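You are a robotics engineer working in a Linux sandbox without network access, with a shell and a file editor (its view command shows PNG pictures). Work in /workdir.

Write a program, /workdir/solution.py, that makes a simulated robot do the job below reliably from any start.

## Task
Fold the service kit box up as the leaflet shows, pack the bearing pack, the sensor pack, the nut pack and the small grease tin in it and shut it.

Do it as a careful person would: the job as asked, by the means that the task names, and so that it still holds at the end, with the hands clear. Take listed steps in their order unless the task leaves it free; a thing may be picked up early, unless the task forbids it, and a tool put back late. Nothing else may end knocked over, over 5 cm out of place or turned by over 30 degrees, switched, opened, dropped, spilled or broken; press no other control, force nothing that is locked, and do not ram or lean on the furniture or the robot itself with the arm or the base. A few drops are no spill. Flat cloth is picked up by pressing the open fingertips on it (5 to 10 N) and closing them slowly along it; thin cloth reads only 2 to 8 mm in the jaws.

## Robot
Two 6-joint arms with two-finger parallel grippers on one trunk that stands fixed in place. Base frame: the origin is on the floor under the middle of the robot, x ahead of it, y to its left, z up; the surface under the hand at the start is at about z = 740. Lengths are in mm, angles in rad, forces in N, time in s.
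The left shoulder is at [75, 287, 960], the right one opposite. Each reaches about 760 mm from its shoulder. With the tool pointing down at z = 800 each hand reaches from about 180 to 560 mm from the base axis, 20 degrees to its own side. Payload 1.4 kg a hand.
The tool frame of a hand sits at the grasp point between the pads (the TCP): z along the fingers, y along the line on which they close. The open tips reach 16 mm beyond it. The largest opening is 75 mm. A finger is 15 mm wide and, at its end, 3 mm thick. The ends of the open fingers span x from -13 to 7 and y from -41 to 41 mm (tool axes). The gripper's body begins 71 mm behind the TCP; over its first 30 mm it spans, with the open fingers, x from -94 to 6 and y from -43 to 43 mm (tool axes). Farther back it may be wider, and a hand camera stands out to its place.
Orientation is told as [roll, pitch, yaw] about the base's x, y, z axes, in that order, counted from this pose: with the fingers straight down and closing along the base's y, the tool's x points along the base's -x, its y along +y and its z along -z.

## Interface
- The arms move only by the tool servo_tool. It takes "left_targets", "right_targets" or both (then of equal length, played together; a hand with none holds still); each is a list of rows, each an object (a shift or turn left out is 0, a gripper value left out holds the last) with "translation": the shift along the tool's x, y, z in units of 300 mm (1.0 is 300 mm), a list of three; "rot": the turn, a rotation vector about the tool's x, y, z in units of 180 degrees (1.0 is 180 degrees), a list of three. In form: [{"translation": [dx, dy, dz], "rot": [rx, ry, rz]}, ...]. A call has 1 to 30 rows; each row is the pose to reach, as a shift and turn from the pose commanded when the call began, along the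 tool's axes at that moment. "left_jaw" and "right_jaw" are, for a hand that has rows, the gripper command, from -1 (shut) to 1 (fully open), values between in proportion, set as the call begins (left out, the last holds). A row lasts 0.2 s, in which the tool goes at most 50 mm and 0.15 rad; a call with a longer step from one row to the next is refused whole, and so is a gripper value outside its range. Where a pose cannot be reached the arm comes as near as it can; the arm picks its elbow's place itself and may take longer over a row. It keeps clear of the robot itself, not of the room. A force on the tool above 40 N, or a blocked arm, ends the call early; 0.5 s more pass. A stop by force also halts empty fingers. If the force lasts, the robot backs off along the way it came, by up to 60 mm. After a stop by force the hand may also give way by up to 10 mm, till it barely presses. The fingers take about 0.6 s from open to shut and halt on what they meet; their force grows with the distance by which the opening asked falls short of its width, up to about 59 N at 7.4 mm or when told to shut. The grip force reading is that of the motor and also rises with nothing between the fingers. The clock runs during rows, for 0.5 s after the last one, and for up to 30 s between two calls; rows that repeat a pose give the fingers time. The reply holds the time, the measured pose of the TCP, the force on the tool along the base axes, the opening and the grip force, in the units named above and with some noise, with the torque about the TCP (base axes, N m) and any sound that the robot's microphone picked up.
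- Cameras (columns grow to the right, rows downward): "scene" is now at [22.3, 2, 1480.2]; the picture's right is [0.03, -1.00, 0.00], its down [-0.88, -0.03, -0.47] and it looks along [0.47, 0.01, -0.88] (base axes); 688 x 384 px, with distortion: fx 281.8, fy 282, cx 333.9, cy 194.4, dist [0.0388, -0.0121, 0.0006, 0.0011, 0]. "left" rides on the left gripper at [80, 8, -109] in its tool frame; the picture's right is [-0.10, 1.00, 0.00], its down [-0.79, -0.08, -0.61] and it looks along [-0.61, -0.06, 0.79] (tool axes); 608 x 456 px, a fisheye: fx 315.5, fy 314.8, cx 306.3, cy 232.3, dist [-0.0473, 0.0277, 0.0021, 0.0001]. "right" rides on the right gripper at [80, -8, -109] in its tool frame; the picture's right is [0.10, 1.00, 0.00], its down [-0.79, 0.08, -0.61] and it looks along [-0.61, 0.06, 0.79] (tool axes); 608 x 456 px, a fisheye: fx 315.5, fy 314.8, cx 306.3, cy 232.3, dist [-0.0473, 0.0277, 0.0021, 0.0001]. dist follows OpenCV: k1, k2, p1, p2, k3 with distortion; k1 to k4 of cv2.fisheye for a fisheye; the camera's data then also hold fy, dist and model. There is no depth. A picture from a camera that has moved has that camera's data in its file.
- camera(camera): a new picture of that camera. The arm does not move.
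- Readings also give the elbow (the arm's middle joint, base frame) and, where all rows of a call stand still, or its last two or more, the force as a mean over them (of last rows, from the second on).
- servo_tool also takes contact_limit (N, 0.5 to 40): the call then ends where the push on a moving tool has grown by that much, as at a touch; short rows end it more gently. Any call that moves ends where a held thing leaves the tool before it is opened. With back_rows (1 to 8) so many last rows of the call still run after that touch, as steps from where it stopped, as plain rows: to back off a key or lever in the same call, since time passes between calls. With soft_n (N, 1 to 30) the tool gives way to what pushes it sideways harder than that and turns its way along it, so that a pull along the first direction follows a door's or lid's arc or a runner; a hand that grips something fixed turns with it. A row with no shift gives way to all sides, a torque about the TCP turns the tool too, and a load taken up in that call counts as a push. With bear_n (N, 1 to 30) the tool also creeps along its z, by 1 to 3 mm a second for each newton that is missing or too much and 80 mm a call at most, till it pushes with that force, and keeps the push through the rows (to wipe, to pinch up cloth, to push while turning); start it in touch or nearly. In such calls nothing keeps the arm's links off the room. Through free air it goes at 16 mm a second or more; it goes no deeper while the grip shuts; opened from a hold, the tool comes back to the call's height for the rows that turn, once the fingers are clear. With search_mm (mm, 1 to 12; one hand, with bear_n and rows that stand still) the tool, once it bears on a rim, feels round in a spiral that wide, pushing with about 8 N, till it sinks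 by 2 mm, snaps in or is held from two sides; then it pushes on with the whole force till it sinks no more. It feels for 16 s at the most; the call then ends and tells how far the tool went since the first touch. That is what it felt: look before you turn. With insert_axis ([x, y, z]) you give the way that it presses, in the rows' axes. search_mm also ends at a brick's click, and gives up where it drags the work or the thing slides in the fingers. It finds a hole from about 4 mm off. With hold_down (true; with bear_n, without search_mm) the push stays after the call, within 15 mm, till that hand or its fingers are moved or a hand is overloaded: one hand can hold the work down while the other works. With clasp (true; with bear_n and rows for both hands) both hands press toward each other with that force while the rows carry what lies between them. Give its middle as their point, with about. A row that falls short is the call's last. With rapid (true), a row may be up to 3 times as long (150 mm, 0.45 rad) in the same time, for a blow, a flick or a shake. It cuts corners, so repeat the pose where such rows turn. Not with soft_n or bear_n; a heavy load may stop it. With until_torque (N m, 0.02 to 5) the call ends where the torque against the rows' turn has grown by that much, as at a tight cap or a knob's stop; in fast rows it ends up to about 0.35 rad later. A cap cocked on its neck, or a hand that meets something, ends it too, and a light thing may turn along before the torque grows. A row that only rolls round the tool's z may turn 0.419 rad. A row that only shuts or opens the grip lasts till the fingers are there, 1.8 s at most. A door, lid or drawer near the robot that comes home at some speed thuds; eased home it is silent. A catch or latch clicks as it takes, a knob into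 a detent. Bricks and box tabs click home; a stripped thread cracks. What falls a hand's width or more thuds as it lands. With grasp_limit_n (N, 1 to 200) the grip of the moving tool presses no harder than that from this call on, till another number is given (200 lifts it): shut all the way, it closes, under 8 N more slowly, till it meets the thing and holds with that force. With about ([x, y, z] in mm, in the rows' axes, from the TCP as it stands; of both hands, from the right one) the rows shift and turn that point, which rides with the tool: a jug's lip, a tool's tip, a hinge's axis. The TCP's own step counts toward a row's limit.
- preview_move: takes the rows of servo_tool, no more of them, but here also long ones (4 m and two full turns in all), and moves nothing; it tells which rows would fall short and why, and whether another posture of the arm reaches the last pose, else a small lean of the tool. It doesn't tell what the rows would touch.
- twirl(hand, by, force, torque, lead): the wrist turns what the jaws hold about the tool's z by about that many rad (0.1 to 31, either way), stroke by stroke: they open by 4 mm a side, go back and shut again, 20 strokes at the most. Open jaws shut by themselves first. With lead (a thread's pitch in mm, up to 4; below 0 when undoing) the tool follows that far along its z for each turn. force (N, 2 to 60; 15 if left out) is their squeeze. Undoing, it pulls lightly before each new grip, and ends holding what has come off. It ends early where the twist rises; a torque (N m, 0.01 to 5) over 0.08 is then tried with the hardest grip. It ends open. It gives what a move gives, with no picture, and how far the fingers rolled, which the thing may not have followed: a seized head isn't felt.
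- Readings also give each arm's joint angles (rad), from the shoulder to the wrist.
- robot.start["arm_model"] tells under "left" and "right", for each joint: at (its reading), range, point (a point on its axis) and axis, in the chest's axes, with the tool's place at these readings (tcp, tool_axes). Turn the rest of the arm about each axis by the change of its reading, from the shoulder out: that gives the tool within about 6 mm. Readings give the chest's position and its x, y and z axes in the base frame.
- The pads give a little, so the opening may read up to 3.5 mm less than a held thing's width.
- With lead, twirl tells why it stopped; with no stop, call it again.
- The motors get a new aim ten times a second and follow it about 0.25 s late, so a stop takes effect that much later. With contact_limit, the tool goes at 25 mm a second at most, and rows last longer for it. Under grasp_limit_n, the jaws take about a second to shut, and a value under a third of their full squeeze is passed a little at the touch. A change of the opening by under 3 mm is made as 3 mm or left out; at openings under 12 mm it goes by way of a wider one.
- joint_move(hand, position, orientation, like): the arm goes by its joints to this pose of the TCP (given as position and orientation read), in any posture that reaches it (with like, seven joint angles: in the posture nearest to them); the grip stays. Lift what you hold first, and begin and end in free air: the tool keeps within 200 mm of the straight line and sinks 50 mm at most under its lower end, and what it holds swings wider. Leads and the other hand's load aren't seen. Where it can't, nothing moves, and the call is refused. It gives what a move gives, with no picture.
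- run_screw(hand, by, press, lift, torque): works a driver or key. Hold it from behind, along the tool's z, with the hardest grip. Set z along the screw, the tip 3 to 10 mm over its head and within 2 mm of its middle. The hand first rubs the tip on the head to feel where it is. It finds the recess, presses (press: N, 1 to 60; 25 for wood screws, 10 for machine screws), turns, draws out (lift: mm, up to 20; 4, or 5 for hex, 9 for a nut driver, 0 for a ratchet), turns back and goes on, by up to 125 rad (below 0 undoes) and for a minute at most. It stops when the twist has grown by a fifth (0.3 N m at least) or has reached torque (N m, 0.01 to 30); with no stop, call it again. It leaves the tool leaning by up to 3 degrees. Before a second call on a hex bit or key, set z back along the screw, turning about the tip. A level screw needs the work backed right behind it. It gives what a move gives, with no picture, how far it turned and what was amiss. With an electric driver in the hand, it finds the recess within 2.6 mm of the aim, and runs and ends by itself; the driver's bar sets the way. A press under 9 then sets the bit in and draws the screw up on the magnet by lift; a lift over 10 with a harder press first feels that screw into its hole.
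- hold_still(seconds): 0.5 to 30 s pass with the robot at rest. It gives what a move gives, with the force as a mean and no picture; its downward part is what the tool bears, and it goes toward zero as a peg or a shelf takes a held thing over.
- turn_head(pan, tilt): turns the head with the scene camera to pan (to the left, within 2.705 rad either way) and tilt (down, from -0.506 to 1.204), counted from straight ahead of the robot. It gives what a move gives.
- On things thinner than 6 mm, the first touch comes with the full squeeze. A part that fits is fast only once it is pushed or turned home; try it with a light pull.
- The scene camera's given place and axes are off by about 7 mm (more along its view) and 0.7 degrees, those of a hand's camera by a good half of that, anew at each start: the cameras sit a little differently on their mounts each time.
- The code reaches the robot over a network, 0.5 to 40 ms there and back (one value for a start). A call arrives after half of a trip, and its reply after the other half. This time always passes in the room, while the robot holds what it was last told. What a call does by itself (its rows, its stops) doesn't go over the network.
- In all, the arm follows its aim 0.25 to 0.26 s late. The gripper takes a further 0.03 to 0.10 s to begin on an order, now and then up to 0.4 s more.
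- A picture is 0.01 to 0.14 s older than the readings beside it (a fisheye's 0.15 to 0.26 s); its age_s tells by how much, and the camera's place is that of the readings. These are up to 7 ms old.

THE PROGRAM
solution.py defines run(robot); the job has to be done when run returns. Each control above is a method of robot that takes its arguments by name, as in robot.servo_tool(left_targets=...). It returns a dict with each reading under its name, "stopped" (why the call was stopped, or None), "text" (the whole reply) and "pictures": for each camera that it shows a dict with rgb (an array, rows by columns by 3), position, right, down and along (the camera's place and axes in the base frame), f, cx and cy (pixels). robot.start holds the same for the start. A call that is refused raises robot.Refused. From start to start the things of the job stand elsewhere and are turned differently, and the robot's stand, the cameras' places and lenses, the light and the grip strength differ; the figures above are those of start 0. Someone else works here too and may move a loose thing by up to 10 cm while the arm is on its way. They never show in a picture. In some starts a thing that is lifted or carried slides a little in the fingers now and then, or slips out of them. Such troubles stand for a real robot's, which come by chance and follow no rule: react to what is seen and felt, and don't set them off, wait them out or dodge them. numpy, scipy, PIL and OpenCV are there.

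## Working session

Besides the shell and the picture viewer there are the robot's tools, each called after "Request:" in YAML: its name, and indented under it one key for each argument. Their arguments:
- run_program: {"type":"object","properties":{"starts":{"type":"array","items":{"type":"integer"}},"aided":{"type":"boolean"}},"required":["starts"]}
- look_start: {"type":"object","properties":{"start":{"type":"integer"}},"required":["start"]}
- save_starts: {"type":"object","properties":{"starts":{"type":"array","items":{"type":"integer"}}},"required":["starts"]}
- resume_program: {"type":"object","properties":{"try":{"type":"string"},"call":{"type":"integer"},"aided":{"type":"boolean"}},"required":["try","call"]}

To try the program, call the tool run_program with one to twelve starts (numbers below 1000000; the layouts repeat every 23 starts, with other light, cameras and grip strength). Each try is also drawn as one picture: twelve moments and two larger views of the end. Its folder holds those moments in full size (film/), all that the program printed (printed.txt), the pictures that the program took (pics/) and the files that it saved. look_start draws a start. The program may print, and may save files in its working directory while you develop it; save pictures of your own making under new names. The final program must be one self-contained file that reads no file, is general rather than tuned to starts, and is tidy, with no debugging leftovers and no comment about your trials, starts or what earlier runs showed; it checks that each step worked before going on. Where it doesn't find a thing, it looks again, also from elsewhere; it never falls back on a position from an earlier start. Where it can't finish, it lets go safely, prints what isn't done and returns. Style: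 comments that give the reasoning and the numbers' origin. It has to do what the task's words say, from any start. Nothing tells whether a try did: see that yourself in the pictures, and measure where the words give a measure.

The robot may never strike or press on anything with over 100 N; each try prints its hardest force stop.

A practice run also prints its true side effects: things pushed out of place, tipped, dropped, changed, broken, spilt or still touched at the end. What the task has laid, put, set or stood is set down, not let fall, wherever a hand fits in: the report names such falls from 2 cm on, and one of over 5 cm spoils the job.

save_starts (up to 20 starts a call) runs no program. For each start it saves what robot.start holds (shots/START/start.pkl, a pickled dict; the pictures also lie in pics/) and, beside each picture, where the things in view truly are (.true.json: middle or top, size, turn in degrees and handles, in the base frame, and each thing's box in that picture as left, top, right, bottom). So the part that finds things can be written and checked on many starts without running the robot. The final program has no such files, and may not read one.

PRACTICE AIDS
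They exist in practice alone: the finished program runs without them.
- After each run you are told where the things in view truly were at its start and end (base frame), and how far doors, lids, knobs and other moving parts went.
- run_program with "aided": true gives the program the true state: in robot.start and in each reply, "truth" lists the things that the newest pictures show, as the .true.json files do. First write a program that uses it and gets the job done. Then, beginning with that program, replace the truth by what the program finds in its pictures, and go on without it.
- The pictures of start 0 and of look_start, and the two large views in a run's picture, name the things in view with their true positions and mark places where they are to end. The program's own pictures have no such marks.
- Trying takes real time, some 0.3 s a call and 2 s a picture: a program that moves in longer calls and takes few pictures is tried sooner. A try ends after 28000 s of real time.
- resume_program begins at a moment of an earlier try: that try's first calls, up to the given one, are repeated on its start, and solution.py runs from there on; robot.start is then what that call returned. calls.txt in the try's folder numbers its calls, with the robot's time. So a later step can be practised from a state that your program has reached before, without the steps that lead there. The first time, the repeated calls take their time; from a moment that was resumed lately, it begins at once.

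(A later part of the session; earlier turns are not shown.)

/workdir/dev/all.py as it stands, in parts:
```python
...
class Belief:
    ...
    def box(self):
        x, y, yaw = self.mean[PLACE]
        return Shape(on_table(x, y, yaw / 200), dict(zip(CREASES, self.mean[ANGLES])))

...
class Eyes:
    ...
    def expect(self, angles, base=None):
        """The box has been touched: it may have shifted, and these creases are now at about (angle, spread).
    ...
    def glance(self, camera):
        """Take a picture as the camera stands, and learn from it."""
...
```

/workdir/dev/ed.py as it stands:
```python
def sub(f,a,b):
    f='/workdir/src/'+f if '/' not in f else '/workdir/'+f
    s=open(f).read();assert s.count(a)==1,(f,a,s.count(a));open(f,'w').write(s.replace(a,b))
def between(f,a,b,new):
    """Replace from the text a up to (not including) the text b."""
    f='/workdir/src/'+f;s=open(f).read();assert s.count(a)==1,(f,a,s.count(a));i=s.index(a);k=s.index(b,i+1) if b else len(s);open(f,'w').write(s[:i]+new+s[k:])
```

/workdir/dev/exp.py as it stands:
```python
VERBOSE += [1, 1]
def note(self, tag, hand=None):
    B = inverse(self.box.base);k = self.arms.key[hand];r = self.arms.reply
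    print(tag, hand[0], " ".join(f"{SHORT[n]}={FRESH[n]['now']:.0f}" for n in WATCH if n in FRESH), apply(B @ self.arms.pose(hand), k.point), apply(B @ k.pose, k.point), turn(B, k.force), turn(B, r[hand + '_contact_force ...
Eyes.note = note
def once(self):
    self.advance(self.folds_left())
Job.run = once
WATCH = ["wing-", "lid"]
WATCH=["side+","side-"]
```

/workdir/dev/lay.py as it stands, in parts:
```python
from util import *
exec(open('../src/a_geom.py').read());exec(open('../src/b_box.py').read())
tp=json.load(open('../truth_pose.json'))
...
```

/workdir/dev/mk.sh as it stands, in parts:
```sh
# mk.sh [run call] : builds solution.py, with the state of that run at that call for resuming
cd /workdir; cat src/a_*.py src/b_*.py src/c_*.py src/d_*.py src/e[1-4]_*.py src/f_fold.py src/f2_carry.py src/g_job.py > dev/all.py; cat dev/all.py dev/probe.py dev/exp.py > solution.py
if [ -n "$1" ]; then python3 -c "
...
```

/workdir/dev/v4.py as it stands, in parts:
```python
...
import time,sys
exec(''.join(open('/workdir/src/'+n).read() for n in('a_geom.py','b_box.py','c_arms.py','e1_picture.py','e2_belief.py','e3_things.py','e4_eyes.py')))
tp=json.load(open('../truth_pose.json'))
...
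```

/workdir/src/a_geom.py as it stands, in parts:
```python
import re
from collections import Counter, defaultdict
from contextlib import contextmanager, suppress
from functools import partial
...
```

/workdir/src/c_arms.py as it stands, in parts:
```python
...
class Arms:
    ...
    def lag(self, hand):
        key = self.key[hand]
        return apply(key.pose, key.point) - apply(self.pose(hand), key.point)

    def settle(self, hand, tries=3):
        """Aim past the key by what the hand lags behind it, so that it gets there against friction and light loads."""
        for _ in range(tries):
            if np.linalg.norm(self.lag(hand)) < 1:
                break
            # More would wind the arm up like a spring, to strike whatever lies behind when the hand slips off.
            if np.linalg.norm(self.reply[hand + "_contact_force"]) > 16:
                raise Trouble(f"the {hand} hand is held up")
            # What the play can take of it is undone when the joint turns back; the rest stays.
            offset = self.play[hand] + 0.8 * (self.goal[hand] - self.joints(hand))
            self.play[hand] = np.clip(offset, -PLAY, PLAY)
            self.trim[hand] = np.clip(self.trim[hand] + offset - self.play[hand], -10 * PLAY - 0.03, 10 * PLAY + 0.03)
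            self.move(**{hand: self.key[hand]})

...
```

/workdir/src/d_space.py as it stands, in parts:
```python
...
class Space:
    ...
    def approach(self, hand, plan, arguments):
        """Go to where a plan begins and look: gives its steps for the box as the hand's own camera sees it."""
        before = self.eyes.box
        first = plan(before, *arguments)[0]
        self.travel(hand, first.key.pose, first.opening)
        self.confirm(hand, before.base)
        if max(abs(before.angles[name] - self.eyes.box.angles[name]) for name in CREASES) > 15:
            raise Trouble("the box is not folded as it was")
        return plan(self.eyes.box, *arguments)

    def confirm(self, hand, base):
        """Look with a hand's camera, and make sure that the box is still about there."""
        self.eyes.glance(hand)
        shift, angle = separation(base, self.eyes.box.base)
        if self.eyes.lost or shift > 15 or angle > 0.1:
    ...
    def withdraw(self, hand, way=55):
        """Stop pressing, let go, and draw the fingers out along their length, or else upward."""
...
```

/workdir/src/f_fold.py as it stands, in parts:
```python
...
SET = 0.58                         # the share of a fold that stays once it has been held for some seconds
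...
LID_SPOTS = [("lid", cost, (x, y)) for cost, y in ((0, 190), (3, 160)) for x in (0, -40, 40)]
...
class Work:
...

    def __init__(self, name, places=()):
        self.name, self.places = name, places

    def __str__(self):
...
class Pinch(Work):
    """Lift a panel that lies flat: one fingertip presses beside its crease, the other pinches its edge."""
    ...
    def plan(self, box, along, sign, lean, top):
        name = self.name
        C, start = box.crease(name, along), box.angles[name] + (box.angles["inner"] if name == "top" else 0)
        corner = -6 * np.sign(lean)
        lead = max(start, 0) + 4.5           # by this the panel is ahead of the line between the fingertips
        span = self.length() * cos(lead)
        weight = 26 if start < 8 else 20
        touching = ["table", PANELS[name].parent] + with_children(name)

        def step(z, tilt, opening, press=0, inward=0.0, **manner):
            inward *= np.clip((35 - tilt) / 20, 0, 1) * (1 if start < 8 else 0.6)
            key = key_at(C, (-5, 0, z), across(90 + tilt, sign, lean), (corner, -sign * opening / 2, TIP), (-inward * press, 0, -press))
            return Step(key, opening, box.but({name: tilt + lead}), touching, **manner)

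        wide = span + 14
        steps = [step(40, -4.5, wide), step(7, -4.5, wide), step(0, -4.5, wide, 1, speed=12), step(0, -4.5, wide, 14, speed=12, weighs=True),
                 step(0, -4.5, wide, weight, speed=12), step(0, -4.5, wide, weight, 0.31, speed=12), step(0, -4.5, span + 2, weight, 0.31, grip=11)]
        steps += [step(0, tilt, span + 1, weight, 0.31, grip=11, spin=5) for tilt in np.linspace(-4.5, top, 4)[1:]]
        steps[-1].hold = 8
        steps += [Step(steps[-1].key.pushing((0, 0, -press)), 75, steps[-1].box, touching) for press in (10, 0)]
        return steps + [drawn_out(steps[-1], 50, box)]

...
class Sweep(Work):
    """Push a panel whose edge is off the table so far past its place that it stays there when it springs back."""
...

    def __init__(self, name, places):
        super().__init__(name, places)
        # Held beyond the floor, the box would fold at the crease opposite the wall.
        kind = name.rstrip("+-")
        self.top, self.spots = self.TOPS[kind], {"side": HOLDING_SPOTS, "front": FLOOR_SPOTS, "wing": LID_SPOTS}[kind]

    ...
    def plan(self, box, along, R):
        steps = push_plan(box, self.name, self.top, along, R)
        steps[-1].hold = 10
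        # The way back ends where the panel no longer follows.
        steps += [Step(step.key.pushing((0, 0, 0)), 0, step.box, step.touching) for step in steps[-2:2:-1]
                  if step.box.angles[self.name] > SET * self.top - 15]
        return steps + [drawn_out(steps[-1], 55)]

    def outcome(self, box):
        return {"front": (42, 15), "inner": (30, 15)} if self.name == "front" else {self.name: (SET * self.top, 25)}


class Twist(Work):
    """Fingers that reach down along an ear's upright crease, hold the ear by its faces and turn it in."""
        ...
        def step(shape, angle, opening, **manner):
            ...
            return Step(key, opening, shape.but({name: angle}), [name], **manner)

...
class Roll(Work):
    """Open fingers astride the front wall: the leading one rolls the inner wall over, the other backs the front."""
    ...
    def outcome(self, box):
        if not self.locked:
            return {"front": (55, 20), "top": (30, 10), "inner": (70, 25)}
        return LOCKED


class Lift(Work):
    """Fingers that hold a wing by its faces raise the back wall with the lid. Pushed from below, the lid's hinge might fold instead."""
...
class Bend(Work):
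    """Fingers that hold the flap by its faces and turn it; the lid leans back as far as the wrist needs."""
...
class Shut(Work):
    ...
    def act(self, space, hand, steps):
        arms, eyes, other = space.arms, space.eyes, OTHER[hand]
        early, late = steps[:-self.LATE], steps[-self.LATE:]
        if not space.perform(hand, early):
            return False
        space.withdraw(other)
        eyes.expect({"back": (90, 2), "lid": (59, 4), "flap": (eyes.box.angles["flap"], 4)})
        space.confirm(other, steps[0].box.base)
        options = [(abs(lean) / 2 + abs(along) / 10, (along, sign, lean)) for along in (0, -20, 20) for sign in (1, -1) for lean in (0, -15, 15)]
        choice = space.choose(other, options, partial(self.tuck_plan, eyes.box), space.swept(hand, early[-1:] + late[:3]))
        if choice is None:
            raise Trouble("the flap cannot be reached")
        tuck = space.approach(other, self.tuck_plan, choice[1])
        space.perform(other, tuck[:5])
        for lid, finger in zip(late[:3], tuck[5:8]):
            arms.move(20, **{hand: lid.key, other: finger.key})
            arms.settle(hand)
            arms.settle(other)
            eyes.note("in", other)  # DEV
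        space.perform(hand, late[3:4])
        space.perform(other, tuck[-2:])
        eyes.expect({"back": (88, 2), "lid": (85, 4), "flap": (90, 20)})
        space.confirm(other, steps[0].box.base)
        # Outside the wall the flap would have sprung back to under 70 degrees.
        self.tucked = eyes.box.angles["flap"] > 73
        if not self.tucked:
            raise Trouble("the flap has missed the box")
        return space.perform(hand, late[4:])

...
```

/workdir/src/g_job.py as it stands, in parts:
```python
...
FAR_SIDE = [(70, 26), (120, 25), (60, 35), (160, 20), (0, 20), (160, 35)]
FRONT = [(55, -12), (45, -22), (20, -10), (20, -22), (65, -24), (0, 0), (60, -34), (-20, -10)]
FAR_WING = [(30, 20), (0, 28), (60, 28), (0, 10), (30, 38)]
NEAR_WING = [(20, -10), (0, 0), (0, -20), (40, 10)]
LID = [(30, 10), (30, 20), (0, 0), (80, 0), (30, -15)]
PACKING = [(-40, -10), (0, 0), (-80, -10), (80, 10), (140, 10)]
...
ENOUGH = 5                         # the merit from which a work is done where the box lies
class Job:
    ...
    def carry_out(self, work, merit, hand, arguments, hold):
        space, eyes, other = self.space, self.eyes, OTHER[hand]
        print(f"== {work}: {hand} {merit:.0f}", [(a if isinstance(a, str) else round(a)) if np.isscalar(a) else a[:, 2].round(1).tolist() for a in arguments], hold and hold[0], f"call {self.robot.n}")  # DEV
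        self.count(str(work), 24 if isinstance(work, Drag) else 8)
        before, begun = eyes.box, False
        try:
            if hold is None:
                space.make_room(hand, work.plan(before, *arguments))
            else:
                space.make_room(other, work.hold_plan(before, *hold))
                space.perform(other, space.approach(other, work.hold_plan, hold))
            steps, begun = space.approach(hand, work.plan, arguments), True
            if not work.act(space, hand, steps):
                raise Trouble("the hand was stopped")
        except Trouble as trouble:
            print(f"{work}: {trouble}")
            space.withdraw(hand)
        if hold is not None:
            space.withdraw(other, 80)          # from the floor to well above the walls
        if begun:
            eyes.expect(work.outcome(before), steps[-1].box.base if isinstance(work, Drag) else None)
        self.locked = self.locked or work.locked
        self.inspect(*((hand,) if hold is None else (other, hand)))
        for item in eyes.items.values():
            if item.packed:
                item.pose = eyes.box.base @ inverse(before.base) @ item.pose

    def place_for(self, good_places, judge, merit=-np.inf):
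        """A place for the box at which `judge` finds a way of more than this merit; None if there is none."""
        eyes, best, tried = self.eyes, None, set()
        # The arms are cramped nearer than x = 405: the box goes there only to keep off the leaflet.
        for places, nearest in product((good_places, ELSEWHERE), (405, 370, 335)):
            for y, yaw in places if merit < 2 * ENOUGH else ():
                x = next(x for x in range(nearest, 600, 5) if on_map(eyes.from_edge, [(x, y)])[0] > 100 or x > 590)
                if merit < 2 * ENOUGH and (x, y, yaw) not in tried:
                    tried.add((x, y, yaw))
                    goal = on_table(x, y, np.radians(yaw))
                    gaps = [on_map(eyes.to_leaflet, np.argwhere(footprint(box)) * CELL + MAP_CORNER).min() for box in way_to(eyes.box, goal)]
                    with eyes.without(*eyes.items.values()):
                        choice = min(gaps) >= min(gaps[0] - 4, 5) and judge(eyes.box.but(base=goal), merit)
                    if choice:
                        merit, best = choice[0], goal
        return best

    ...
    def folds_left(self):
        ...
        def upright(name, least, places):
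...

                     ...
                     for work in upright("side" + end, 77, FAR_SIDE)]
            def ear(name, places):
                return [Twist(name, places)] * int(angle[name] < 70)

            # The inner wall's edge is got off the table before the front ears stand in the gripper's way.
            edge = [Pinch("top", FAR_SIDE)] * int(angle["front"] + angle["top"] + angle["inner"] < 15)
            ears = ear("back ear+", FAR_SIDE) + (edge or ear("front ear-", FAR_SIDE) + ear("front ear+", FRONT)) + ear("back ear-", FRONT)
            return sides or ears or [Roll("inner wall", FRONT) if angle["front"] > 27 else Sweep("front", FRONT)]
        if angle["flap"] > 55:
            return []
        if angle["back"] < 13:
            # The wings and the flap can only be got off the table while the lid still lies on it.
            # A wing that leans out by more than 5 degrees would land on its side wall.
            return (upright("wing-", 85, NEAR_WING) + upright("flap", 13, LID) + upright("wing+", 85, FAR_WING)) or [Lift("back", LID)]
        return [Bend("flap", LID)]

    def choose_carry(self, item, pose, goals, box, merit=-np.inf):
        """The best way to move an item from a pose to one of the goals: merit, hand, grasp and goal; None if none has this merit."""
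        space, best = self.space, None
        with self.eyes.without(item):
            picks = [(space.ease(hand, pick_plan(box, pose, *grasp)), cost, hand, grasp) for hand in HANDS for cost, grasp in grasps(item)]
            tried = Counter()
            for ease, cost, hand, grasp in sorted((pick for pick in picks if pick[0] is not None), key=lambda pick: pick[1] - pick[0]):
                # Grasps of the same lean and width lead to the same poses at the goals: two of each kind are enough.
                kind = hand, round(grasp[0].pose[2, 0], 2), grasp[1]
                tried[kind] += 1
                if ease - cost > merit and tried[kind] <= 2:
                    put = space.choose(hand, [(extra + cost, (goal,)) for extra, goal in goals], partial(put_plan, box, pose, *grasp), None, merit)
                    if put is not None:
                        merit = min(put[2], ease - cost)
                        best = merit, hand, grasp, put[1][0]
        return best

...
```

```bash
cd /workdir; cat src/e2_belief.py; for s in 24 25 28 33; do grep -B1 LOST runs/083_start$s/log.txt | cut -c1-120 | head -12; done
```

```text
# ---------------------------------------------------------------- what the pictures tell of the box and the arms
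# One Kalman filter holds the errors of both arms and of the head's camera, the box's place and its creases'
# angles. Its measurements are the places where the box's outline shows against something that is not card.

ERRORS = {"left": slice(0, 24), "right": slice(24, 48), "scene": slice(48, 54)}
PLACE, ANGLES = slice(54, 57), slice(57, 71)
# An arm's errors: joint offsets and sag in hundredths of a rad (per N m), then nudges of its stand and of its tool.
ARM_MEAN = np.concatenate([np.zeros(6), (0, 0.1, 0.1, 1.2, 1.2, 0), np.zeros(12)])
ARM_SPREAD = np.array([1.5, 2.5, 2.5, 5, 3, 5, 0, 0.15, 0.3, 0.6, 0.6, 0.5, 9, 6, 4, 2.5, 2.5, 2.5, 1, 1, 1, 1.5, 1.5, 1.5])
SCENE_SPREAD = np.array([7, 7, 11, 2.5, 2.5, 2.5])
FAMILIES = np.array([among(with_children(name)) for name in CREASES]).T


def rim_points():
    """Points every 7 mm along all panels' rims: the panel's number, the point and the outward direction."""
    rows = []
    for i, panel in enumerate(PANELS.values()):
        for a, b, normal in zip(panel.outline, np.roll(panel.outline, -1, 0), panel.normals):
            count = int(np.linalg.norm(b - a) / 7)
            rows += [(i, *(a + (b - a) * (k + 0.5) / count), CARD / 2, *normal, 0) for k in range(count)]
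    rows = np.array(rows)
    return rows[:, 0].astype(int), rows[:, 1:4], rows[:, 4:]


RIM_PANEL, RIM_POINT, RIM_OUTWARD = rim_points()
RIM_CUT = ((RIM_POINT + RIM_OUTWARD)[:, :2] @ NORMALS - OFFSETS).max(2).min(0) > 0          # not a crease


def placed_rims(box):
    """Where the rims' points are, with their outward directions and their panels' normals."""
    frames = np.array([box.frames[name] for name in PANELS])[RIM_PANEL]
    points, outward = (np.einsum("nij,nj->ni", frames[:, :3, :3], v) for v in (RIM_POINT, RIM_OUTWARD))
    return points + frames[:, :3, 3], outward, frames[:, :3, 2]


def dots(a, b):
    return (a * b).sum(-1, keepdims=True)


def units(vectors):
    return vectors / (np.linalg.norm(vectors, axis=-1, keepdims=True) + 1e-12)


def outline(box, picture, doubts):
    """The points of the box's outline in a picture: their panels, places, and outward directions across the view.

    Left out are the panels beyond a crease in doubt, and all that they may cover.
    """
    (points, outward, face), eye = placed_rims(box), picture.pose[:3, 3]
    view = points - eye
    # Where the rim itself shows, the outline is its far edge.
    points = points + face * CARD / 2 * np.sign(dots(view, face)) * -np.sign(dots(view, outward))
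    across_view = units(np.cross(np.cross(face, outward), view))
    facing = dots(across_view, outward)
    across_view *= np.sign(facing)
    beyond = points + across_view * (3 + 3 * np.linalg.norm(view, axis=1)[:, None] / picture.data["f"])
    rays = units(beyond - eye)
    free = np.isinf(box.hits(eye, rays)).all(0) & (abs(facing[:, 0]) > 0.08)
    # A rim just inside the outline of a nearer panel is hidden by it.
    grazing = points[free] + across_view[free] / 2
    free[free] = np.isinf(box.hits(eye, units(grazing - eye))).all(0)
    for name, (_, spread) in doubts.items():
        free &= ~among(with_children(name))[RIM_PANEL]
        for angle in np.clip(box.angles[name] + np.array([-1.2, -0.6, 0.6, 1.2]) * spread, 0, 180):
            free[free] = np.isinf(box.but({name: angle}).hits(eye, rays[free], with_children(name))).all(0)
    return RIM_PANEL[free], points[free], across_view[free]


def find_edges(picture, uv, normals, spread):
    """Along each normal, how far it is to the likeliest change from card to something else; NaN where none shows."""
    reach = np.clip(3 * spread + 2.5, 0, 60)
    s = np.arange(-np.ceil(reach.max()) - 3, np.ceil(reach.max()) + 3.1, 0.5)
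    lines = uv[:, None] + s[:, None] * normals[:, None]
    warmth = sample(picture.rgb @ np.float32([1, -0.5, -0.5]), lines)
    card, seen = sample(picture.card, lines), sample(picture.seen, lines)
    fall = warmth[:, 4:-8] - warmth[:, 8:-4]
    peak = (fall >= np.roll(fall, 1, 1)) & (fall > np.roll(fall, -1, 1)) & (fall > 10)
    peak &= (card[:, :-12] > 0.5) & (card[:, 12:] < 0.5) & (seen[:, 6:-6] > 0.9) & (abs(s[6:-6]) < reach[:, None])
    peak[:, [0, -1]] = False
    best = np.where(peak, np.log(np.clip(fall, 1, 30)) - (s[6:-6] / reach[:, None]) ** 2, -9).argmax(1).clip(1, fall.shape[1] - 2)
    before, at, after = (fall[np.arange(len(uv)), best + k] for k in (-1, 0, 1))
    return np.where(peak.any(1), s[6:-6][best] + 0.25 * (after - before) / (2 * at - before - after + 1e-9), np.nan)


class Belief:
    def __init__(self):
        self.mean = np.concatenate([ARM_MEAN, ARM_MEAN, np.zeros(23)])
        self.cover = np.diag(np.concatenate([ARM_SPREAD, ARM_SPREAD, SCENE_SPREAD, np.zeros(3), np.full(14, 0.7)]) ** 2)
        self.mount = {}

    def box(self):
        x, y, yaw = self.mean[PLACE]
        return Shape(on_table(x, y, yaw / 200), dict(zip(CREASES, self.mean[ANGLES])))

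    def spreads(self):
        return dict(zip(CREASES, np.sqrt(self.cover.diagonal()[ANGLES])))

    def copy(self):
        twin = Belief()
        twin.mean, twin.cover, twin.mount = self.mean.copy(), self.cover.copy(), self.mount
        return twin

    def assume(self, slots, values, spread):
        """Forget what was known of these entries."""
        self.mean[slots], self.cover[slots], self.cover[:, slots] = values, 0, 0
        self.loosen(slots, spread)

    def loosen(self, slots, spread):
        slots = np.arange(len(self.mean))[slots]
        self.cover[slots, slots] += np.square(spread)

    def camera(self, picture, mean):
        errors = mean[ERRORS[picture.camera]]
        if picture.camera == "scene":
            return picture.reported @ nudge(errors)
        return true_pose(picture.camera, picture.joints, errors) @ self.mount[picture.camera]

    def motions(self, picture, box):
        """How a unit of each entry moves the box against the camera: rows of (shift at the origin, turn)."""
        rows = np.zeros((len(self.mean), 6))
        for i in np.r_[ERRORS[picture.camera]]:
            change = picture.pose @ inverse(self.camera(picture, self.mean + 0.01 * (np.arange(len(self.mean)) == i)))
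            rows[i] = np.append(change[:3, 3], rotvec(change[:3, :3])) / 0.01
        pivots = [(box.base[:3, 3], UP / 200)] + [(C[:3, 3], -np.radians(C[:3, 1])) for C in map(box.crease, CREASES)]
        rows[PLACE.start:ANGLES.stop] = [*np.eye(6)[:2], *(np.append(np.cross(point, axis), axis) for point, axis in pivots)]
        return rows

    def align(self, picture, doubts):
        """Fit the outline to a picture. Gives each point's panel and whether it was found."""
        prior, cover, floor = self.mean.copy(), self.cover, 0
        picture.pose = self.camera(picture, prior)
        motions = self.motions(picture, self.box())
        for _ in range(6):
            panels, points, outward = outline(self.box(), picture, doubts)
            uv = picture.project(points)
            used = sample(picture.seen > picture.yellow, uv) > 0.9 if len(uv) else []
            if np.sum(used) < 8:
                self.mean = prior
                return panels[:0], np.zeros(0, bool)
            panels, points, outward, uv = panels[used], points[used], outward[used], uv[used]
            slopes = np.stack([picture.project(points + 0.1 * step) - uv for step in np.eye(3)], 2) / 0.1
            along = np.einsum("nij,nj->ni", slopes, np.cross(outward, points - picture.pose[:3, 3]))
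            normals = units(along[:, ::-1] * (1, -1))
            pull = np.einsum("ni,nij->nj", normals, slopes)
            normals, pull = (v * np.sign(dots(pull, outward)) for v in (normals, pull))
            J = np.column_stack([pull, np.cross(points, pull)]) @ motions.T
            J[:, ANGLES] *= FAMILIES[panels]
            spread = np.maximum(np.sqrt(((J @ cover) * J).sum(1)), floor)
            offsets = find_edges(picture, uv, normals, spread)
            found = np.isfinite(offsets)
            # An edge is good to half a pixel and the blank's measures to half a mm; five neighbours share their errors.
            noise = np.hypot(0.5, 0.5 * np.linalg.norm(pull[found], axis=1))
            J, wanted = J[found], offsets[found] + J[found] @ (self.mean - prior)
            for softness in (0.6, 0.3, 0.15, 0.08):
                misses = wanted - J @ (self.mean - prior)
                weights = 1 / (5 * noise ** 2) / (1 + (misses / (1.5 * noise + softness * spread[found])) ** 2) ** 2
                cover = np.linalg.solve(np.eye(len(prior)) + self.cover @ (J.T * weights) @ J, self.cover)
                self.mean = prior + cover @ J.T @ (weights * wanted)
            picture.pose, floor = self.camera(picture, self.mean), np.median(spread) / 2.5
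        self.cover = (cover + cover.T) / 2
        misses = abs(wanted - J @ (self.mean - prior))
        found[found] = misses < 1 + 2 * noise
        return panels, found


def locate(box, pictures, spans, counts):
    """The shift and turn (as in PLACE) that lay the box over most card in these pictures."""
    points = np.vstack([apply(box.frames[name], RIM_POINT[RIM_PANEL == i][::4] - 4 * RIM_OUTWARD[RIM_PANEL == i][::4])
                        for i, name in enumerate(PANELS)]) - box.base[:3, 3]
    maps = [cv2.GaussianBlur((2.0 * picture.card - 1) * picture.seen, (0, 0), 1.5).astype(np.float32) for picture in pictures]

    def score(rows):
        placed = np.einsum("rij,nj->rni", [rz(yaw / 200) for yaw in rows[:, 2]], points) + (rows * (1, 1, 0))[:, None] + box.base[:3, 3]
        return sum(sample(image, picture.project(placed)).mean(1) for image, picture in zip(maps, pictures)) / len(pictures)

    return best_of(score, (0, 0, 0), spans, counts)


def misfit(box, name, shapes, picture):
    """How badly each of these shapes, which differ from the box beyond one crease, explains a picture.

    It is the area (cm2) in which card is wrongly there or missing, and the length (cm) of cut edges that do not
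    show, less that of those that do. Only these tell a panel from the card behind it.
    """
    family, eye = with_children(name), picture.pose[:3, 3]
    corners = picture.project(np.vstack([shape.corners(other) for shape in shapes[::3] + shapes[-1:] for other in family]))
    low, high = (np.clip(v, 0, np.array(picture.card.shape[::-1]) - 1).astype(int) for v in (corners.min(0) - 8, corners.max(0) + 8))
    step = int(np.sqrt(np.prod(high - low) / 4000)) + 1
    v, u = (a.ravel() for a in np.mgrid[low[1]:high[1]:step, low[0]:high[0]:step])
    v, u = (a[picture.seen[v, u] > 0] for a in (v, u))
    if len(u) < 30:
        return np.zeros(len(shapes))
    rays, card = picture.rays(np.column_stack([u, v])), picture.card[v, u]
    bare = np.isinf(box.hits(eye, rays, [other for other in PANELS if other not in family])).all(0)
    pixel = np.linalg.norm(box.crease(name)[:3, 3] - eye) / picture.data["f"]          # mm
    own = among(family)[RIM_PANEL]
    drawn = np.zeros(picture.card.shape, np.uint8)

    def edges(shape, chosen):
        points = placed_rims(shape)[0][chosen]
        distances = np.linalg.norm(points - eye, axis=1)
        uv = picture.project(points)
        return uv[(shape.hits(eye, units(points - eye)).min(0) > distances - 7) & (sample(picture.seen, uv) > 0.9)]

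    # An edge that the other panels account for is no evidence.
    for spot in edges(box, ~own):
        cv2.circle(drawn, tuple(spot.astype(int)), int(5 / pixel) + 1, 1, -1)
    evidence = (0.45 - picture.edges) * (1 - drawn)
    costs = []
    for shape in shapes:
        wrong = np.isinf(shape.hits(eye, rays[bare], family)).all(0) == card[bare]
        uv = edges(shape, own & RIM_CUT)
        costs.append((wrong.sum() * (step * pixel / 10) ** 2, 0.7 * sample(evidence, uv).sum() if len(uv) else 0))
    return np.sum(costs, 1)
== carry bearing pack: right z [ 0.   0.3 -1. ] [ 420.7 -264. ] -> [415.3 -12.1 743. ] call 507
  #99 r 1256s 4/26 LOST d[0. 0. 0.] e[1 -3 -1]
== carry sensor pack: right z [ 0.  -0.3 -1. ] [ 468.7 -257.3] -> [448.  -12.3 743. ] call 625
  #119 r 1537s 28/45 LOST d[0. 0. 0.] e[7 2 0]
--
  #142 s 1731s 139/140 e[6 1 0] w-=90?(92)
  #143 l 1737s 18/101 LOST d[0. 0. 0.] e[6 1 0] l=30(20) w-=90?(92)
--
  #156 r 1850s 66/69 d[ 0.5 -1.1 -0. ] e[6 1 0] be+=113(89) w+=70?(75) be-=112(89)
  #157 l 1856s 39/109 LOST d[0. 0. 0.] e[6 1 0] w+=70?(75)
--
  #158 r 1862s 104/113 d[-0.8  0.7 -0. ] e[6 0 0] l=32(20) w+=76?(75)
  #159 l 1862s 12/100 LOST d[0. 0. 0.] e[6 0 0] b=85(46) l=32(20) w+=76?(75)
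== carry nut pack: right z [ 0.  -0.3 -1. ] [ 536.4 -181.1] -> [352.5  48.6 743. ] call 488
  #94 r 1166s 3/23 LOST d[0. 0. 0.] e[-8 3 -0]
--
== carry bearing pack: right z [ 0.  0. -1.] [ 493.6 -259.1] -> [373.1  -5.  743. ] call 510
  #98 r 1204s 19/42 LOST d[0. 0. 0.] e[-7 2 0]
--
in 1366s call 632 l=85 fl=96 | r [-19.9 -65.3  56.1] want [-20.  -64.8  57.4] F [-0.1 -2.2  0.2] w 0.0 39.3
  #111 r 1372s 50/78 LOST d[0. 0. 0.] e[-6 3 -0] fl=90?(90)
```

```bash
cd /workdir; grep -n -E "^==|be\+" runs/083_start26/log.txt | cut -c1-130 | awk '/be\+=82/{c++} c<3' | tail -22; for s in 23 24 25 28 29 30 31 32 33 34; do echo -n "$s: "; grep -o -E "be[+-]=-?[0-9]+\??\(-?[0-9]+\)" runs/083_start$s/log.txt | uniq | tr '\n' ' ' | cut -c1-250; echo; done
```

```text
173:held 1372s call 537 be+=56 w-=42 | l [-84.8 205.1   2.2] want [-82.  199.    1.9] F [-0.9  0.4 17.7] w 39.4 10.7
174:  #106 l 1376s 36/37 d[ 1.   0.5 -0.4] e[-5 -1 -0] be+=85(56) w-=21?(21)
175:  #107 s 1376s 74/80 e[-5 -0 -1] be+=85(56) w-=20(21)
177:== sweep of the wing-: left 27 [0, [0.1, -0.2, -1.0]] (40, 190) call 541
178:  #108 r 1413s 74/76 d[ 1.4 -0.5  0.4] e[-5 -0 -1] be+=85(56)
179:  #109 l 1423s 70/71 d[-1.4  0.8  0. ] e[-6 -2 -1] be+=85(56)
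180:  #110 r 1459s 80/81 d[-1.4  2.1  0. ] e[-4 -2 -1] be+=85(56) w-=89?(92)
181:  #111 l 1459s 71/72 d[ 1.6 -2.1 -0.2] e[-4 -0 -1] be+=85(56) w-=91(92)
183:== sweep of the wing+: left 6 [-40, [0.1, -0.2, -1.0]] (-40, 160) call 571
184:  #112 r 1479s 55/65 d[ 0.4 -0.4 -1.2] e[-4 -0 -1] be+=84(56)
185:  #113 l 1489s 57/57 d[-1.2 -0.4  0.4] e[-5 -1 -1] be+=84(56)
186:  #114 r 1525s 44/49 d[-2.8  0.7  0.1] e[-2 -1 -0] be+=83(56) w+=20?(22)
187:  #115 l 1525s 64/76 d[ 2.3 -1.6 -0.6] e[-3 0 -0] be+=83(56) w+=22(22)
189:== drag of the box: left 45 ['side-', 0, -1, 0, 1] None call 600
190:  #116 l 1553s 72/82 d[2.  1.7 1.1] e[-4 -1 -0] be+=83(56)
191:  #117 l 1568s 73/78 d[ 1.5  5.1 -0.1] e[-2 1 -0] be+=83(56)
193:== sweep of the wing+: left 27 [0, [-0.1, -0.2, -1.0]] (0, 160) call 612
194:  #118 r 1587s 56/64 d[1.4 0.9 0.5] e[-2 0 0] be+=83(56)
195:  #119 l 1596s 64/64 d[ 1.3  1.4 -0.2] e[-3 -1 -0] be+=83(56)
196:  #120 r 1632s 32/44 d[-0.9  0.3 -0. ] e[-2 -1 -0] be+=82(56) w+=92?(92)
197:  #121 l 1632s 76/82 d[ 1.6 -2.  -0.1] e[-2 -0 0] be+=82(56) w+=91(92)
199:== sweep of the back: left 39 [0, [0.1, -0.2, -1.0]] (50, -35) call 641
23: be+=84?(87) be+=86(87) be-=85?(87) be-=85(87) 

24: be+=84?(87) be+=85(87) be-=86?(87) be-=84(87) 

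25: be-=0(-15) be+=85?(87) be+=86(87) be-=77?(87) be-=82?(87) be-=83(87) be+=113?(89) be-=112(89) be+=113(89) be-=112(89) be+=113(89) be-=112(89) be+=113(89) be-=112(89) be+=113(89) be-=112(89) be+=113(89) be-=112(89) be+=113(89) be-=112(89) be+=113(89) 

28: be-=0(-13) be+=87?(86) be+=86(86) be-=91?(88) be-=89(88) 

29: be+=81?(82) be+=81(82) be-=82?(87) be-=83(87) be+=82(90) be+=83(90) be+=89(154) be-=89(152) be+=89(154) be-=89(152) be-=89(97) 

30: be+=0(-18) be-=92?(82) be-=82(82) be+=89?(88) be+=88(88) 

31: be-=-3?(-6) be-=-4?(-6) be-=-1(-6) be+=78?(82) be+=82(82) be-=85?(88) be-=85(88) 

32: be-=83?(88) be-=85(88) be+=84?(86) be+=85(86) 

33: be-=88?(87) be-=88(87) be+=87?(87) be+=86(87) 

34: be+=88?(87) be+=86(87) be-=84?(87) be-=84(87) 
```

```bash
cd /workdir; grep -n -B7 -m1 -E "be\+=[0-9]+\(5[0-9]\)" runs/083_start26/log.txt | cut -c1-170; echo;  grep -n -B4 -m1 -E "be\+=89\(154" runs/083_start29/log.txt | cut -c1-170; grep -n -B4 -m1 -E "be\+=113" runs/083_start25/log.txt | cut -c1-170
```

```text
143-== pinch of the wing-: left 19 [0, 1, 0, 23] None call 457
144-excess 4
145-held 1149s call 467 w-=38 | l [-85.2 206.5   2.8] want [-82.  199.    1.9] F [-1.9  0.4 18.7] w 39.4 8.3
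146-  #93 l 1153s 37/38 d[ 1.2 -0.3 -0.3] e[-5 -0 0] w-=18?(18)
147-  #94 s 1153s 99/100 e[-4 -1 0] w-=18(18)
148--- advance call 471 1153s real 1301s box [444.5   0.3  -0.9]
149-== sweep of the wing-: left 33 [-40, [0.3, 0.0, -1.0]] (40, 160) call 471
150:  #95 r 1185s 32/32 d[1.  0.1 0.8] e[-5 -1 0] be+=85(52)

170-== shut of the lid: left 35 [1, -12] 0 call 612
171-  #117 r 1433s 134/152 d[ 1.1 -1.  -0.2] e[1 -0 0] b=28(17) fl=55(38)
172-  #118 l 1441s 30/35 d[ 0.8 -0.3  0.3] e[0 0 0] l=32(49) fl=55(38)
173-shut of the lid: the left hand is held up
174:  #119 r 1473s 74/76 d[ 0.7 -0.8 -0.4] e[-0 1 0] b=80?(31) l=50?(94) fl=67?(38) be+=89(154) w+=89(100) be-=89(152) w-=92(101)
201-  #141 l 1731s 0/0 d[0. 0. 0.] e[7 1 0] b=85(86) l=30(29) fl=68(68) w+=71(76) w-=89?(92)
202-  #142 s 1731s 139/140 e[6 1 0] w-=90?(92)
203-  #143 l 1737s 18/101 LOST d[0. 0. 0.] e[6 1 0] l=30(20) w-=90?(92)
204-  #144 s 1745s 66/66 e[6 1 0] b=40? l=28?(20) fl=64?(68) be+=77? w+=78? be-=112? w-=98?(92)
205:  #145 r 1750s 100/100 d[1.7 0.  0.4] e[6 2 0] b=44(46) l=24(20) fl=66(68) be+=113?(89) w+=78(76) be-=112(89) w-=94(92)
```

```bash
cd /workdir; grep -n -A5 -E "== sweep of the front" runs/083_start32/log.txt | cut -c1-150 | head -40; cat src/f2_carry.py
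```

```text
65:== sweep of the front: right 38 [0, [0.1, 0.2, -1.0]] (0, 35) call 234
66-sweep of the front: the right hand is held up
67-  #55 l 672s 64/64 d[-1.6 -0.7  0.1] e[2 3 1] f=2?(0) i=33?(34)
68-  #56 r 672s 39/39 d[0.3 1.2 0.4] e[2 3 1] f=1(0) i=29?(34)
69-  #57 s 672s 87/87 e[1 3 1] i=30?(34)
70-  #58 r 675s 75/81 d[ 0.4  0.  -0.4] e[1 3 1] i=28(34)
--
72:== sweep of the front: right 34 [0, [-0.1, 0.2, -1.0]] (0, 35) call 253
73-sweep of the front: the right hand is held up
74-  #61 l 696s 62/63 d[ 0.1 -2.2 -0.1] e[1 4 1] f=3?(0) i=30?(34)
75-  #62 r 696s 45/52 d[0.  1.4 0.4] e[1 3 1] f=3(0) i=24(34)
76--- advance call 268 696s real 753s box [403.7  54.2 -11.5]
77:== sweep of the front: right 35 [0, [0.1, 0.2, -1.0]] (0, 35) call 268
78-  #63 l 700s 95/96 d[-0.5  1.   0.2] e[1 2 0] i=24(34)
79-  #64 r 707s 82/89 d[ 0.6 -1.7 -0.3] e[0 3 0] i=24(34)
80-sweep of the front: the right hand is held up
81-  #65 l 717s 63/63 d[-0.6 -1.2 -0. ] e[1 4 1] f=2?(0) i=30?(34)
82-  #66 r 717s 101/109 d[0.1 0.9 0.1] e[2 3 0] f=3(0) i=28(34)
--
84:== sweep of the front: right 36 [0, [0.1, 0.2, -1.0]] (0, 35) call 283
85-  #69 l 762s 56/58 d[-0.6 -0.8 -0. ] e[2 3 1] f=52?(47) i=31?(43)
86-  #70 r 762s 117/122 d[0.5 1.  0.2] e[2 3 0] f=46(47) i=41(43)
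87--- advance call 308 762s real 825s box [404.8  54.7 -11.6]
88-== roll of the inner wall: right 19 [40, -1] (0, 102) call 308
89-roll 782s call 317 f=90 t=12 i=114 fe+=90 | r [-40.2 -47.3  37. ] want [-40.  -41.4  54.7] F [0.8 1.2 5.9] w 48.0 2.7


# ---------------------------------------------------------------- carrying the items

LOWERING = 5                       # so many of put_plan's steps come after the item is over its place
ITEM_GRIP = 12                     # N: several times an item's weight, and gentle on a carton
# Two rows of two in the box's frame, each good for any item laid lengthwise: the fingers find room between the rows
# and at the walls. Each item has its own first choice, and they are packed in this order, the far ones first.
SLOTS = {"nut pack": (39, 34), "bearing pack": (-39, 34), "small grease tin": (39, -22), "sensor pack": (-39, -22)}


def grasps(item):
    """Ways to hold an item by two opposite sides: cost, the key in the item's frame, and the width between the pads."""
    ways = []
    for yaw in range(0, 360, 30 if item.round else 90):
        width = item.width if yaw % 180 == 0 else item.length
        # Leaning outward lengthens the reach; at 51 degrees the camera is just above the table.
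        for lean in (0, -15, 15, -30, -44, -51) if width < 68 else ():
            R = rz(np.radians(yaw)) @ axes(-UP, (0, 1, 0)) @ ry(np.radians(lean))
            ahead = 7 * sin(abs(lean)) / cos(lean)
            for short in (0, 7, 16)[:1 if lean > -30 else 2 if item.round else 3]:
                tip = rz(np.radians(yaw))[:, 1] * np.sign(lean) * (ahead - short) + UP * (2 + 6 * sin(abs(lean)) + 4 * (lean < -50))
                ways.append((abs(lean) / 3 + short + (width - item.width), (key_at(np.eye(4), tip, R), width)))
    return ways


def pick_plan(box, pose, grasp, width):
    key, wide = Key(pose @ grasp.pose), min(width + 24, 75)
    touching = ["table"] + [name for name in PANELS if box.lies_flat(name)]
    steps = [Step(key.shifted(height * UP), wide, box, touching, exact=not height) for height in (75, 22, 0)]
    return steps + [Step(key, width, box, touching, grip=ITEM_GRIP)]


def put_plan(box, pose, grasp, width, goal):
    """Carry it low, and high only where a wall is to be crossed: what slips out should not fall far."""
    touching = ["table"] + [name for name in PANELS if box.lies_flat(name)]
    way = [blend(pose, goal, s) for s in np.linspace(0, 1, int(separation(pose, goal)[0] / 35) + 2)]
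    near = box.gaps(np.array([(*T[:2, 3], TABLE + 35, 75) for T in way]))[~among(touching)].min(0, initial=1) < 0
    over = ITEM_HEIGHT + 8 + 40 * (np.convolve(near, (1, 1, 0))[1:-1] > 0)
    yielding = touching + ["back ear+", "back ear-"]

    def step(T, height, press=0, **manner):
        key = Key(raised(T @ grasp.pose, height), (0, 0, -press))
        return Step(key, width, box, touching if height > 10 else yielding, grip=ITEM_GRIP, **manner)

    steps = [step(T, height, speed=90, spin=45) for T, height in zip(way, over)]
    steps += [step(goal, over[-1] - 6, exact=True), step(goal, 6), step(goal, -1, 3, speed=20)]
    steps += [Step(step(goal, height).key, width + 9, box, yielding) for height in (0, over[-1] + 30)]
    return steps


def rakes(item, eyes, hand):
    """Options for drawing an item toward a shoulder: the tool's orientation, a way on which the item meets nothing,
    the item's half length along it, and by how much the fingertips reach beyond its far edge."""
    outward, room, options = unit((item.pose[:3, 3] - shoulder(hand)) * (1, 1, 0)), distance_to(footprint(eyes.box)), []
    for swerve in (0, -25, 25, -50, 50, -75, 75):
        way = -rz(np.radians(swerve)) @ outward
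        slant = abs(way @ item.pose[:3, :2]) + 1e-6
        half = item.width / 2 if item.round else min(item.width / 2 / slant[0], item.length / 2 / slant[1])
        later = frame(30 * way) @ item.pose
        rim = apply(later, item.rim(0))
        if min(on_map(image, rim).min() for image in (room, eyes.from_edge, eyes.to_leaflet)) > 3 and free_of(item, later, eyes.items.values(), 3):
            options += [(40 * (1 + way @ outward) + lean / 6 + cost, (axes(outward * sin(lean) - UP * cos(lean), UP) @ rz(np.radians(roll)), way, half, over))
                        for lean in (15, 30, 45, 55, 62, 68) for roll in range(0, 360, 45) for cost, over in ((0, 15), (15, 8), (60, -6))]
    return options


def rake_plan(box, pose, R, way, half, over):
    """Shut fingers lie on an item's far edge and draw it along. Where they only reach its top, they have to press
    harder to cling. The stroke is such that they would still be 18 mm from its near edge, where it tips, if it stayed."""
    stroke, press = min(over + 2 * half - 18, 45), 3 if over > 0 else 9
    height = np.clip(ITEM_HEIGHT + 2 - over * R[2, 2] / (R[:, 2] @ way - 1e-3), 10, ITEM_HEIGHT + 2)
    key = key_at(np.eye(4), pose[:3, 3] + height * UP - (half + over) * way, R)
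    steps = [Step(key.shifted(z * UP), 0, box, exact=z < 20) for z in (70, 12)]
    # The table's friction is 0.6 of what presses on it.
    steps += [Step(key.shifted(way * far).pushing(down * (0.6 * pull * way - UP)), 0, box, ["table"], speed=15)
              for far, down, pull in ((0, press, 0), (stroke, press, 1), (stroke, press, 0), (stroke, 0, 0))]
    return steps + [Step(key.shifted(way * stroke + 70 * UP), 0, box)]


def free_of(item, pose, others, margin):
    rim = np.column_stack([apply(pose, item.rim(0)), np.zeros(24)])
    return all(other.gaps(rim).min() > margin for other in others if other is not item and other.pose is not None)


def slots(item, eyes):
    """Places in the box, with their cost: the free slots, or else wherever the other items have left room."""
    regular = [(cost + 6 * (name != item.name), np.add(slot, shift)) for name, slot in SLOTS.items()
               for cost, shift in ((0, (0, 0)), (12, (0, 5)), (12, (0, -5)))]
    anywhere = [(0, (x, y)) for x in np.linspace(-1, 1, 7) * (77 - item.length / 2) for y in (-28, -22, 6, 34, 38)]
    for spots in (regular, anywhere):
        goals = [(cost, eyes.box.base @ frame((*spot, CARD), rz(np.radians(yaw))))
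                 for cost, spot in spots for yaw in (range(0, 360, 30) if item.round else (90, 270))]
        goals = [goal for goal in goals if free_of(item, goal[1], eyes.items.values(), 4)]
        if goals:
            return goals
    raise Defeat(f"the box has no room left for the {item.name}")


def spare_places(item, eyes, room):
    """Places on the table within easy reach, with their cost; `room` maps the distance from where the box will be."""
    goals = []
    for spot in MAP[::5, ::5].reshape(-1, 2):
        reach = min(np.linalg.norm(spot - shoulder(hand)[:2]) for hand in HANDS)
        way = np.linalg.norm(spot - item.pose[:2, 3])
        if 230 < reach < 590 and 40 < way < 450 and min(on_map(image, [spot])[0] for image in (room, eyes.from_edge)) > 20:
            for yaw in np.radians((0, 90)):
                pose = on_table(*spot, yaw)
                rim = apply(pose, item.rim(0))
                margin = min(on_map(room, rim).min() + 15, on_map(eyes.from_edge, rim).min(), on_map(eyes.to_leaflet, rim).min() - 40)
                if margin > 15 and free_of(item, pose, eyes.items.values(), 25):
                    cost = way / 25 + max(reach - 480, 0) / 8 + max(35 - margin, 0) / 2
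                    goals += [(cost, pose), (cost, pose @ frame(R=rz(np.pi)))]
    return sorted(goals, key=lambda goal: goal[0])[:60]
```

```bash
cd /workdir/dev; cat > _e.py <<'EOF'
from ed import *
sub('c_arms.py','''            if np.linalg.norm(self.lag(hand)) < 1:
                break
''','''            lag, force = np.linalg.norm(self.lag(hand)), self.reply[hand + "_contact_force"]
            # A fingertip that stands on the table has got as near as it can.
            if lag < (8 if force[2] > 8 else 1):
                break
''')
sub('c_arms.py','''            if np.linalg.norm(self.reply[hand + "_contact_force"]) > 16:''','''            if np.linalg.norm(force) > 16:''')
sub('d_space.py','''        return plan(self.eyes.box, *arguments)

    def confirm(self, hand, base):
        """Look with a hand's camera, and make sure that the box is still about there."""
        self.eyes.glance(hand)
''','''        steps = plan(self.eyes.box, *arguments)
        steps[0].exact = True
        return steps

    def confirm(self, hand, base):
        """Look with a hand's camera, and make sure that the box is still about there."""
        self.eyes.glance(hand)
        if self.eyes.lost:
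            # Seen from close by, one panel that is off its angle can spoil the whole fit.
            self.eyes.glance("scene")
''')
sub('f_fold.py','''        steps = [step(40, -4.5, wide), step(7, -4.5, wide), step(0, -4.5, wide, 1, speed=12), step(0, -4.5, wide, 14, speed=12, weighs=True),
                 step(0, -4.5, wide, weight, speed=12), step(0, -4.5, wide, weight, 0.31, speed=12), step(0, -4.5, span + 2, weight, 0.31, grip=11)]
''','''        steps = [step(40, -4.5, wide), step(17, -4.5, wide, exact=True), step(7, -4.5, wide), step(0, -4.5, wide, 1, speed=12),
                 step(0, -4.5, wide, 14, speed=12, weighs=True), step(0, -4.5, wide, weight, speed=12),
                 step(0, -4.5, wide, weight, 0.31, speed=12), step(0, -4.5, span + 2, weight, 0.31, grip=11)]
''')
sub('f_fold.py','''        return {"front": (42, 15), "inner": (30, 15)} if self.name == "front" else {self.name: (SET * self.top, 25)}
''','''        if self.name == "front":
            return {"front": (42, 15), "inner": (30, 15)}
        # The hand that holds the lid down reaches over the back ears, and may have brushed them.
        ears = {ear: (box.angles[ear], 12) for ear in ("back ear+", "back ear-") if self.spots is LID_SPOTS}
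        return {self.name: (SET * self.top, 25), **ears}
''')
sub('f_fold.py','''        eyes.expect({"back": (88, 2), "lid": (85, 4), "flap": (90, 20)})
        space.confirm''','''        eyes.expect({"back": (88, 2), "lid": (85, 4), "flap": (90, 20)})
        eyes.glance(other)
        space.withdraw(other, 40)
        space.confirm''')
sub('g_job.py','''24 if isinstance(work, Drag) else 8)''','''24 if isinstance(work, Drag) else 12)''')
between('g_job.py','''        if not self.locked:
            # The ears of a side''','''    def choose_carry''','''        def ear(name, places):
            return [Twist(name, places)] * int(angle[name] < 70)

        def wing(name, places):
            # A wing that leans out by 12 degrees lands on its side wall; most come to within 5.
            return upright(name, 85 if self.attempts[str(Sweep(name))] < 3 else 81, places)

        if not self.locked:
            # The ears of a side that leans out by 15 degrees stand so high that the inner wall jams on them.
            sides = [work for end in "+-" if max(angle["front ear" + end], angle["back ear" + end]) < 30
                     for work in upright("side" + end, 77, FAR_SIDE)]
            # The inner wall's edge is got off the table before the front ears stand in the gripper's way.
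            edge = [Pinch("top", FAR_SIDE)] * int(angle["front"] + angle["top"] + angle["inner"] < 15)
            ears = ear("back ear+", FAR_SIDE) + (edge or ear("front ear-", FAR_SIDE) + ear("front ear+", FRONT)) + ear("back ear-", FRONT)
            return sides or ears or [Roll("inner wall", FRONT) if angle["front"] > 27 else Sweep("front", FRONT)]
        if angle["flap"] > 55:
            return []
        if angle["back"] > 13:
            return [Bend("flap", LID)]
        # The wings and the flap can only be got off the table while the lid still lies on it.
        edges = wing("wing-", NEAR_WING) + upright("flap", 13, LID) + wing("wing+", FAR_WING)
        return edges or ear("back ear+", FAR_SIDE) + ear("back ear-", FRONT) or [Lift("back", BACK)]

''')
sub('g_job.py','''LID = [(30, 10)''','''BACK = [(30, 10), (90, 15), (110, 5)]
LID = [(30, 10)''')
sub('f_fold.py','''    def __init__(self, name, places):
        super().__init__(name, places)
        # Held''','''    def __init__(self, name, places=()):
        super().__init__(name, places)
        # Held''')
sub('g_job.py','''        eyes, best, tried = self.eyes, None, set()
''','''        eyes, best, tried, patience = self.eyes, None, set(), time.process_time() + 300
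''')
sub('g_job.py','''                if merit < 2 * ENOUGH and (x, y, yaw) not in tried:''','''                if merit < 2 * ENOUGH and (x, y, yaw) not in tried and time.process_time() < patience:''')
sub('g_job.py','''            for y, yaw in places if merit < 2 * ENOUGH else ():''','''            for y, yaw in places:''')
sub('a_geom.py','''import re
''','''import re
import time
''')
EOF
python3 _e.py; echo 'STOP_AT = None' > exp.py; sh mk.sh; grep -n -A8 "def upright" ../src/g_job.py; export OMP_NUM_THREADS=1 OPENBLAS_NUM_THREADS=1; ls ../runs | tail -30 | tr '\n' ' '; timeout 550 python3 dry.py 083_start23 083_start26 083_start33 083_start31
```

```text
191:        def upright(name, least, places):
192-            # At 17 degrees an edge is well enough off the table for a finger to push it; 12 may do.
193-            if angle[name] < (17 if self.attempts[str(Pinch(name))] < 2 else 12):
194-                return [Pinch(name, places)]
195-            return [] if angle[name] >= least else [Sweep(name, places)]
196-
197-        def ear(name, places):
198-            return [Twist(name, places)] * int(angle[name] < 70)
199-
076_start7 076_start8 076_start9 077_start9 078_start9 079_start10 079_start14 079_start17 079_start18 079_start19 079_start21 079_start22 080_start16 081_start16 082_start16 083_start23 083_start24 083_start25 083_start26 083_start27 083_start28 083_start29 083_start30 083_start31 083_start32 083_start33 083_start34 084_start30 085_start30 086_start27 083_start23 85s: ps-21 ss-24 BE NU [405,60,35] ps+10 ss+10 pt37 tfe-32 tbe+11 SM [405,20,-10] tbe-32 tfe+14 sf36 r29 pfl38 pw-14 sw-32 [405,30,20] pw+41 sw+24 lb15 bfl21 NU! BE! SM! SE! [405,30,10] sl38
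083_start26 109s: ps-15 ss-37 NU SM [445,70,26] ps+22 ss+26 tbe-23 pt23 tfe-32 tbe+18 SE SM [445,0,0] tfe+11 sf35 [445,45,-22] r29 pfl39 pw-7 [445,20,-10] sw-33 [445,30,20] pw+44 sw+29 lb10 bfl33 NU! BE! SM! SE! sl38
083_start33 119s: ps-14 ss-39 SE NU SM BE [445,70,26] ps+21 ss+29 tbe-23 pt20 tfe-31 tbe+18 SE NU [445,-20,-10] tfe+24 sf38 r11 pfl43 [445,0,0] pw+30 pw-25 sw-33 sw+11 [445,30,10] lb10 bfl36 NU! BE! SM! [445,-40,-10] SE! sl35
083_start31 234s: ps-16 ss-5 NU SE SM [370,60,35] ps+22 ss+15 pt37 tfe-32 tbe+11 SE BE [405,0,0] tfe+24 tbe-17 sf30 r13 pfl34 pw-16 sw-13 [405,30,20] pw+21 [405,0,28] sw+19 lb10 bfl21 NU! BE! SM! SE! [405,30,10] sl38
```

```bash
cd /workdir; cp -r src keep/src_087; df -h . | tail -1; du -sh runs
```

```text
/dev/vda        252G  2.8G   79G   4% /
1.3G	runs
```

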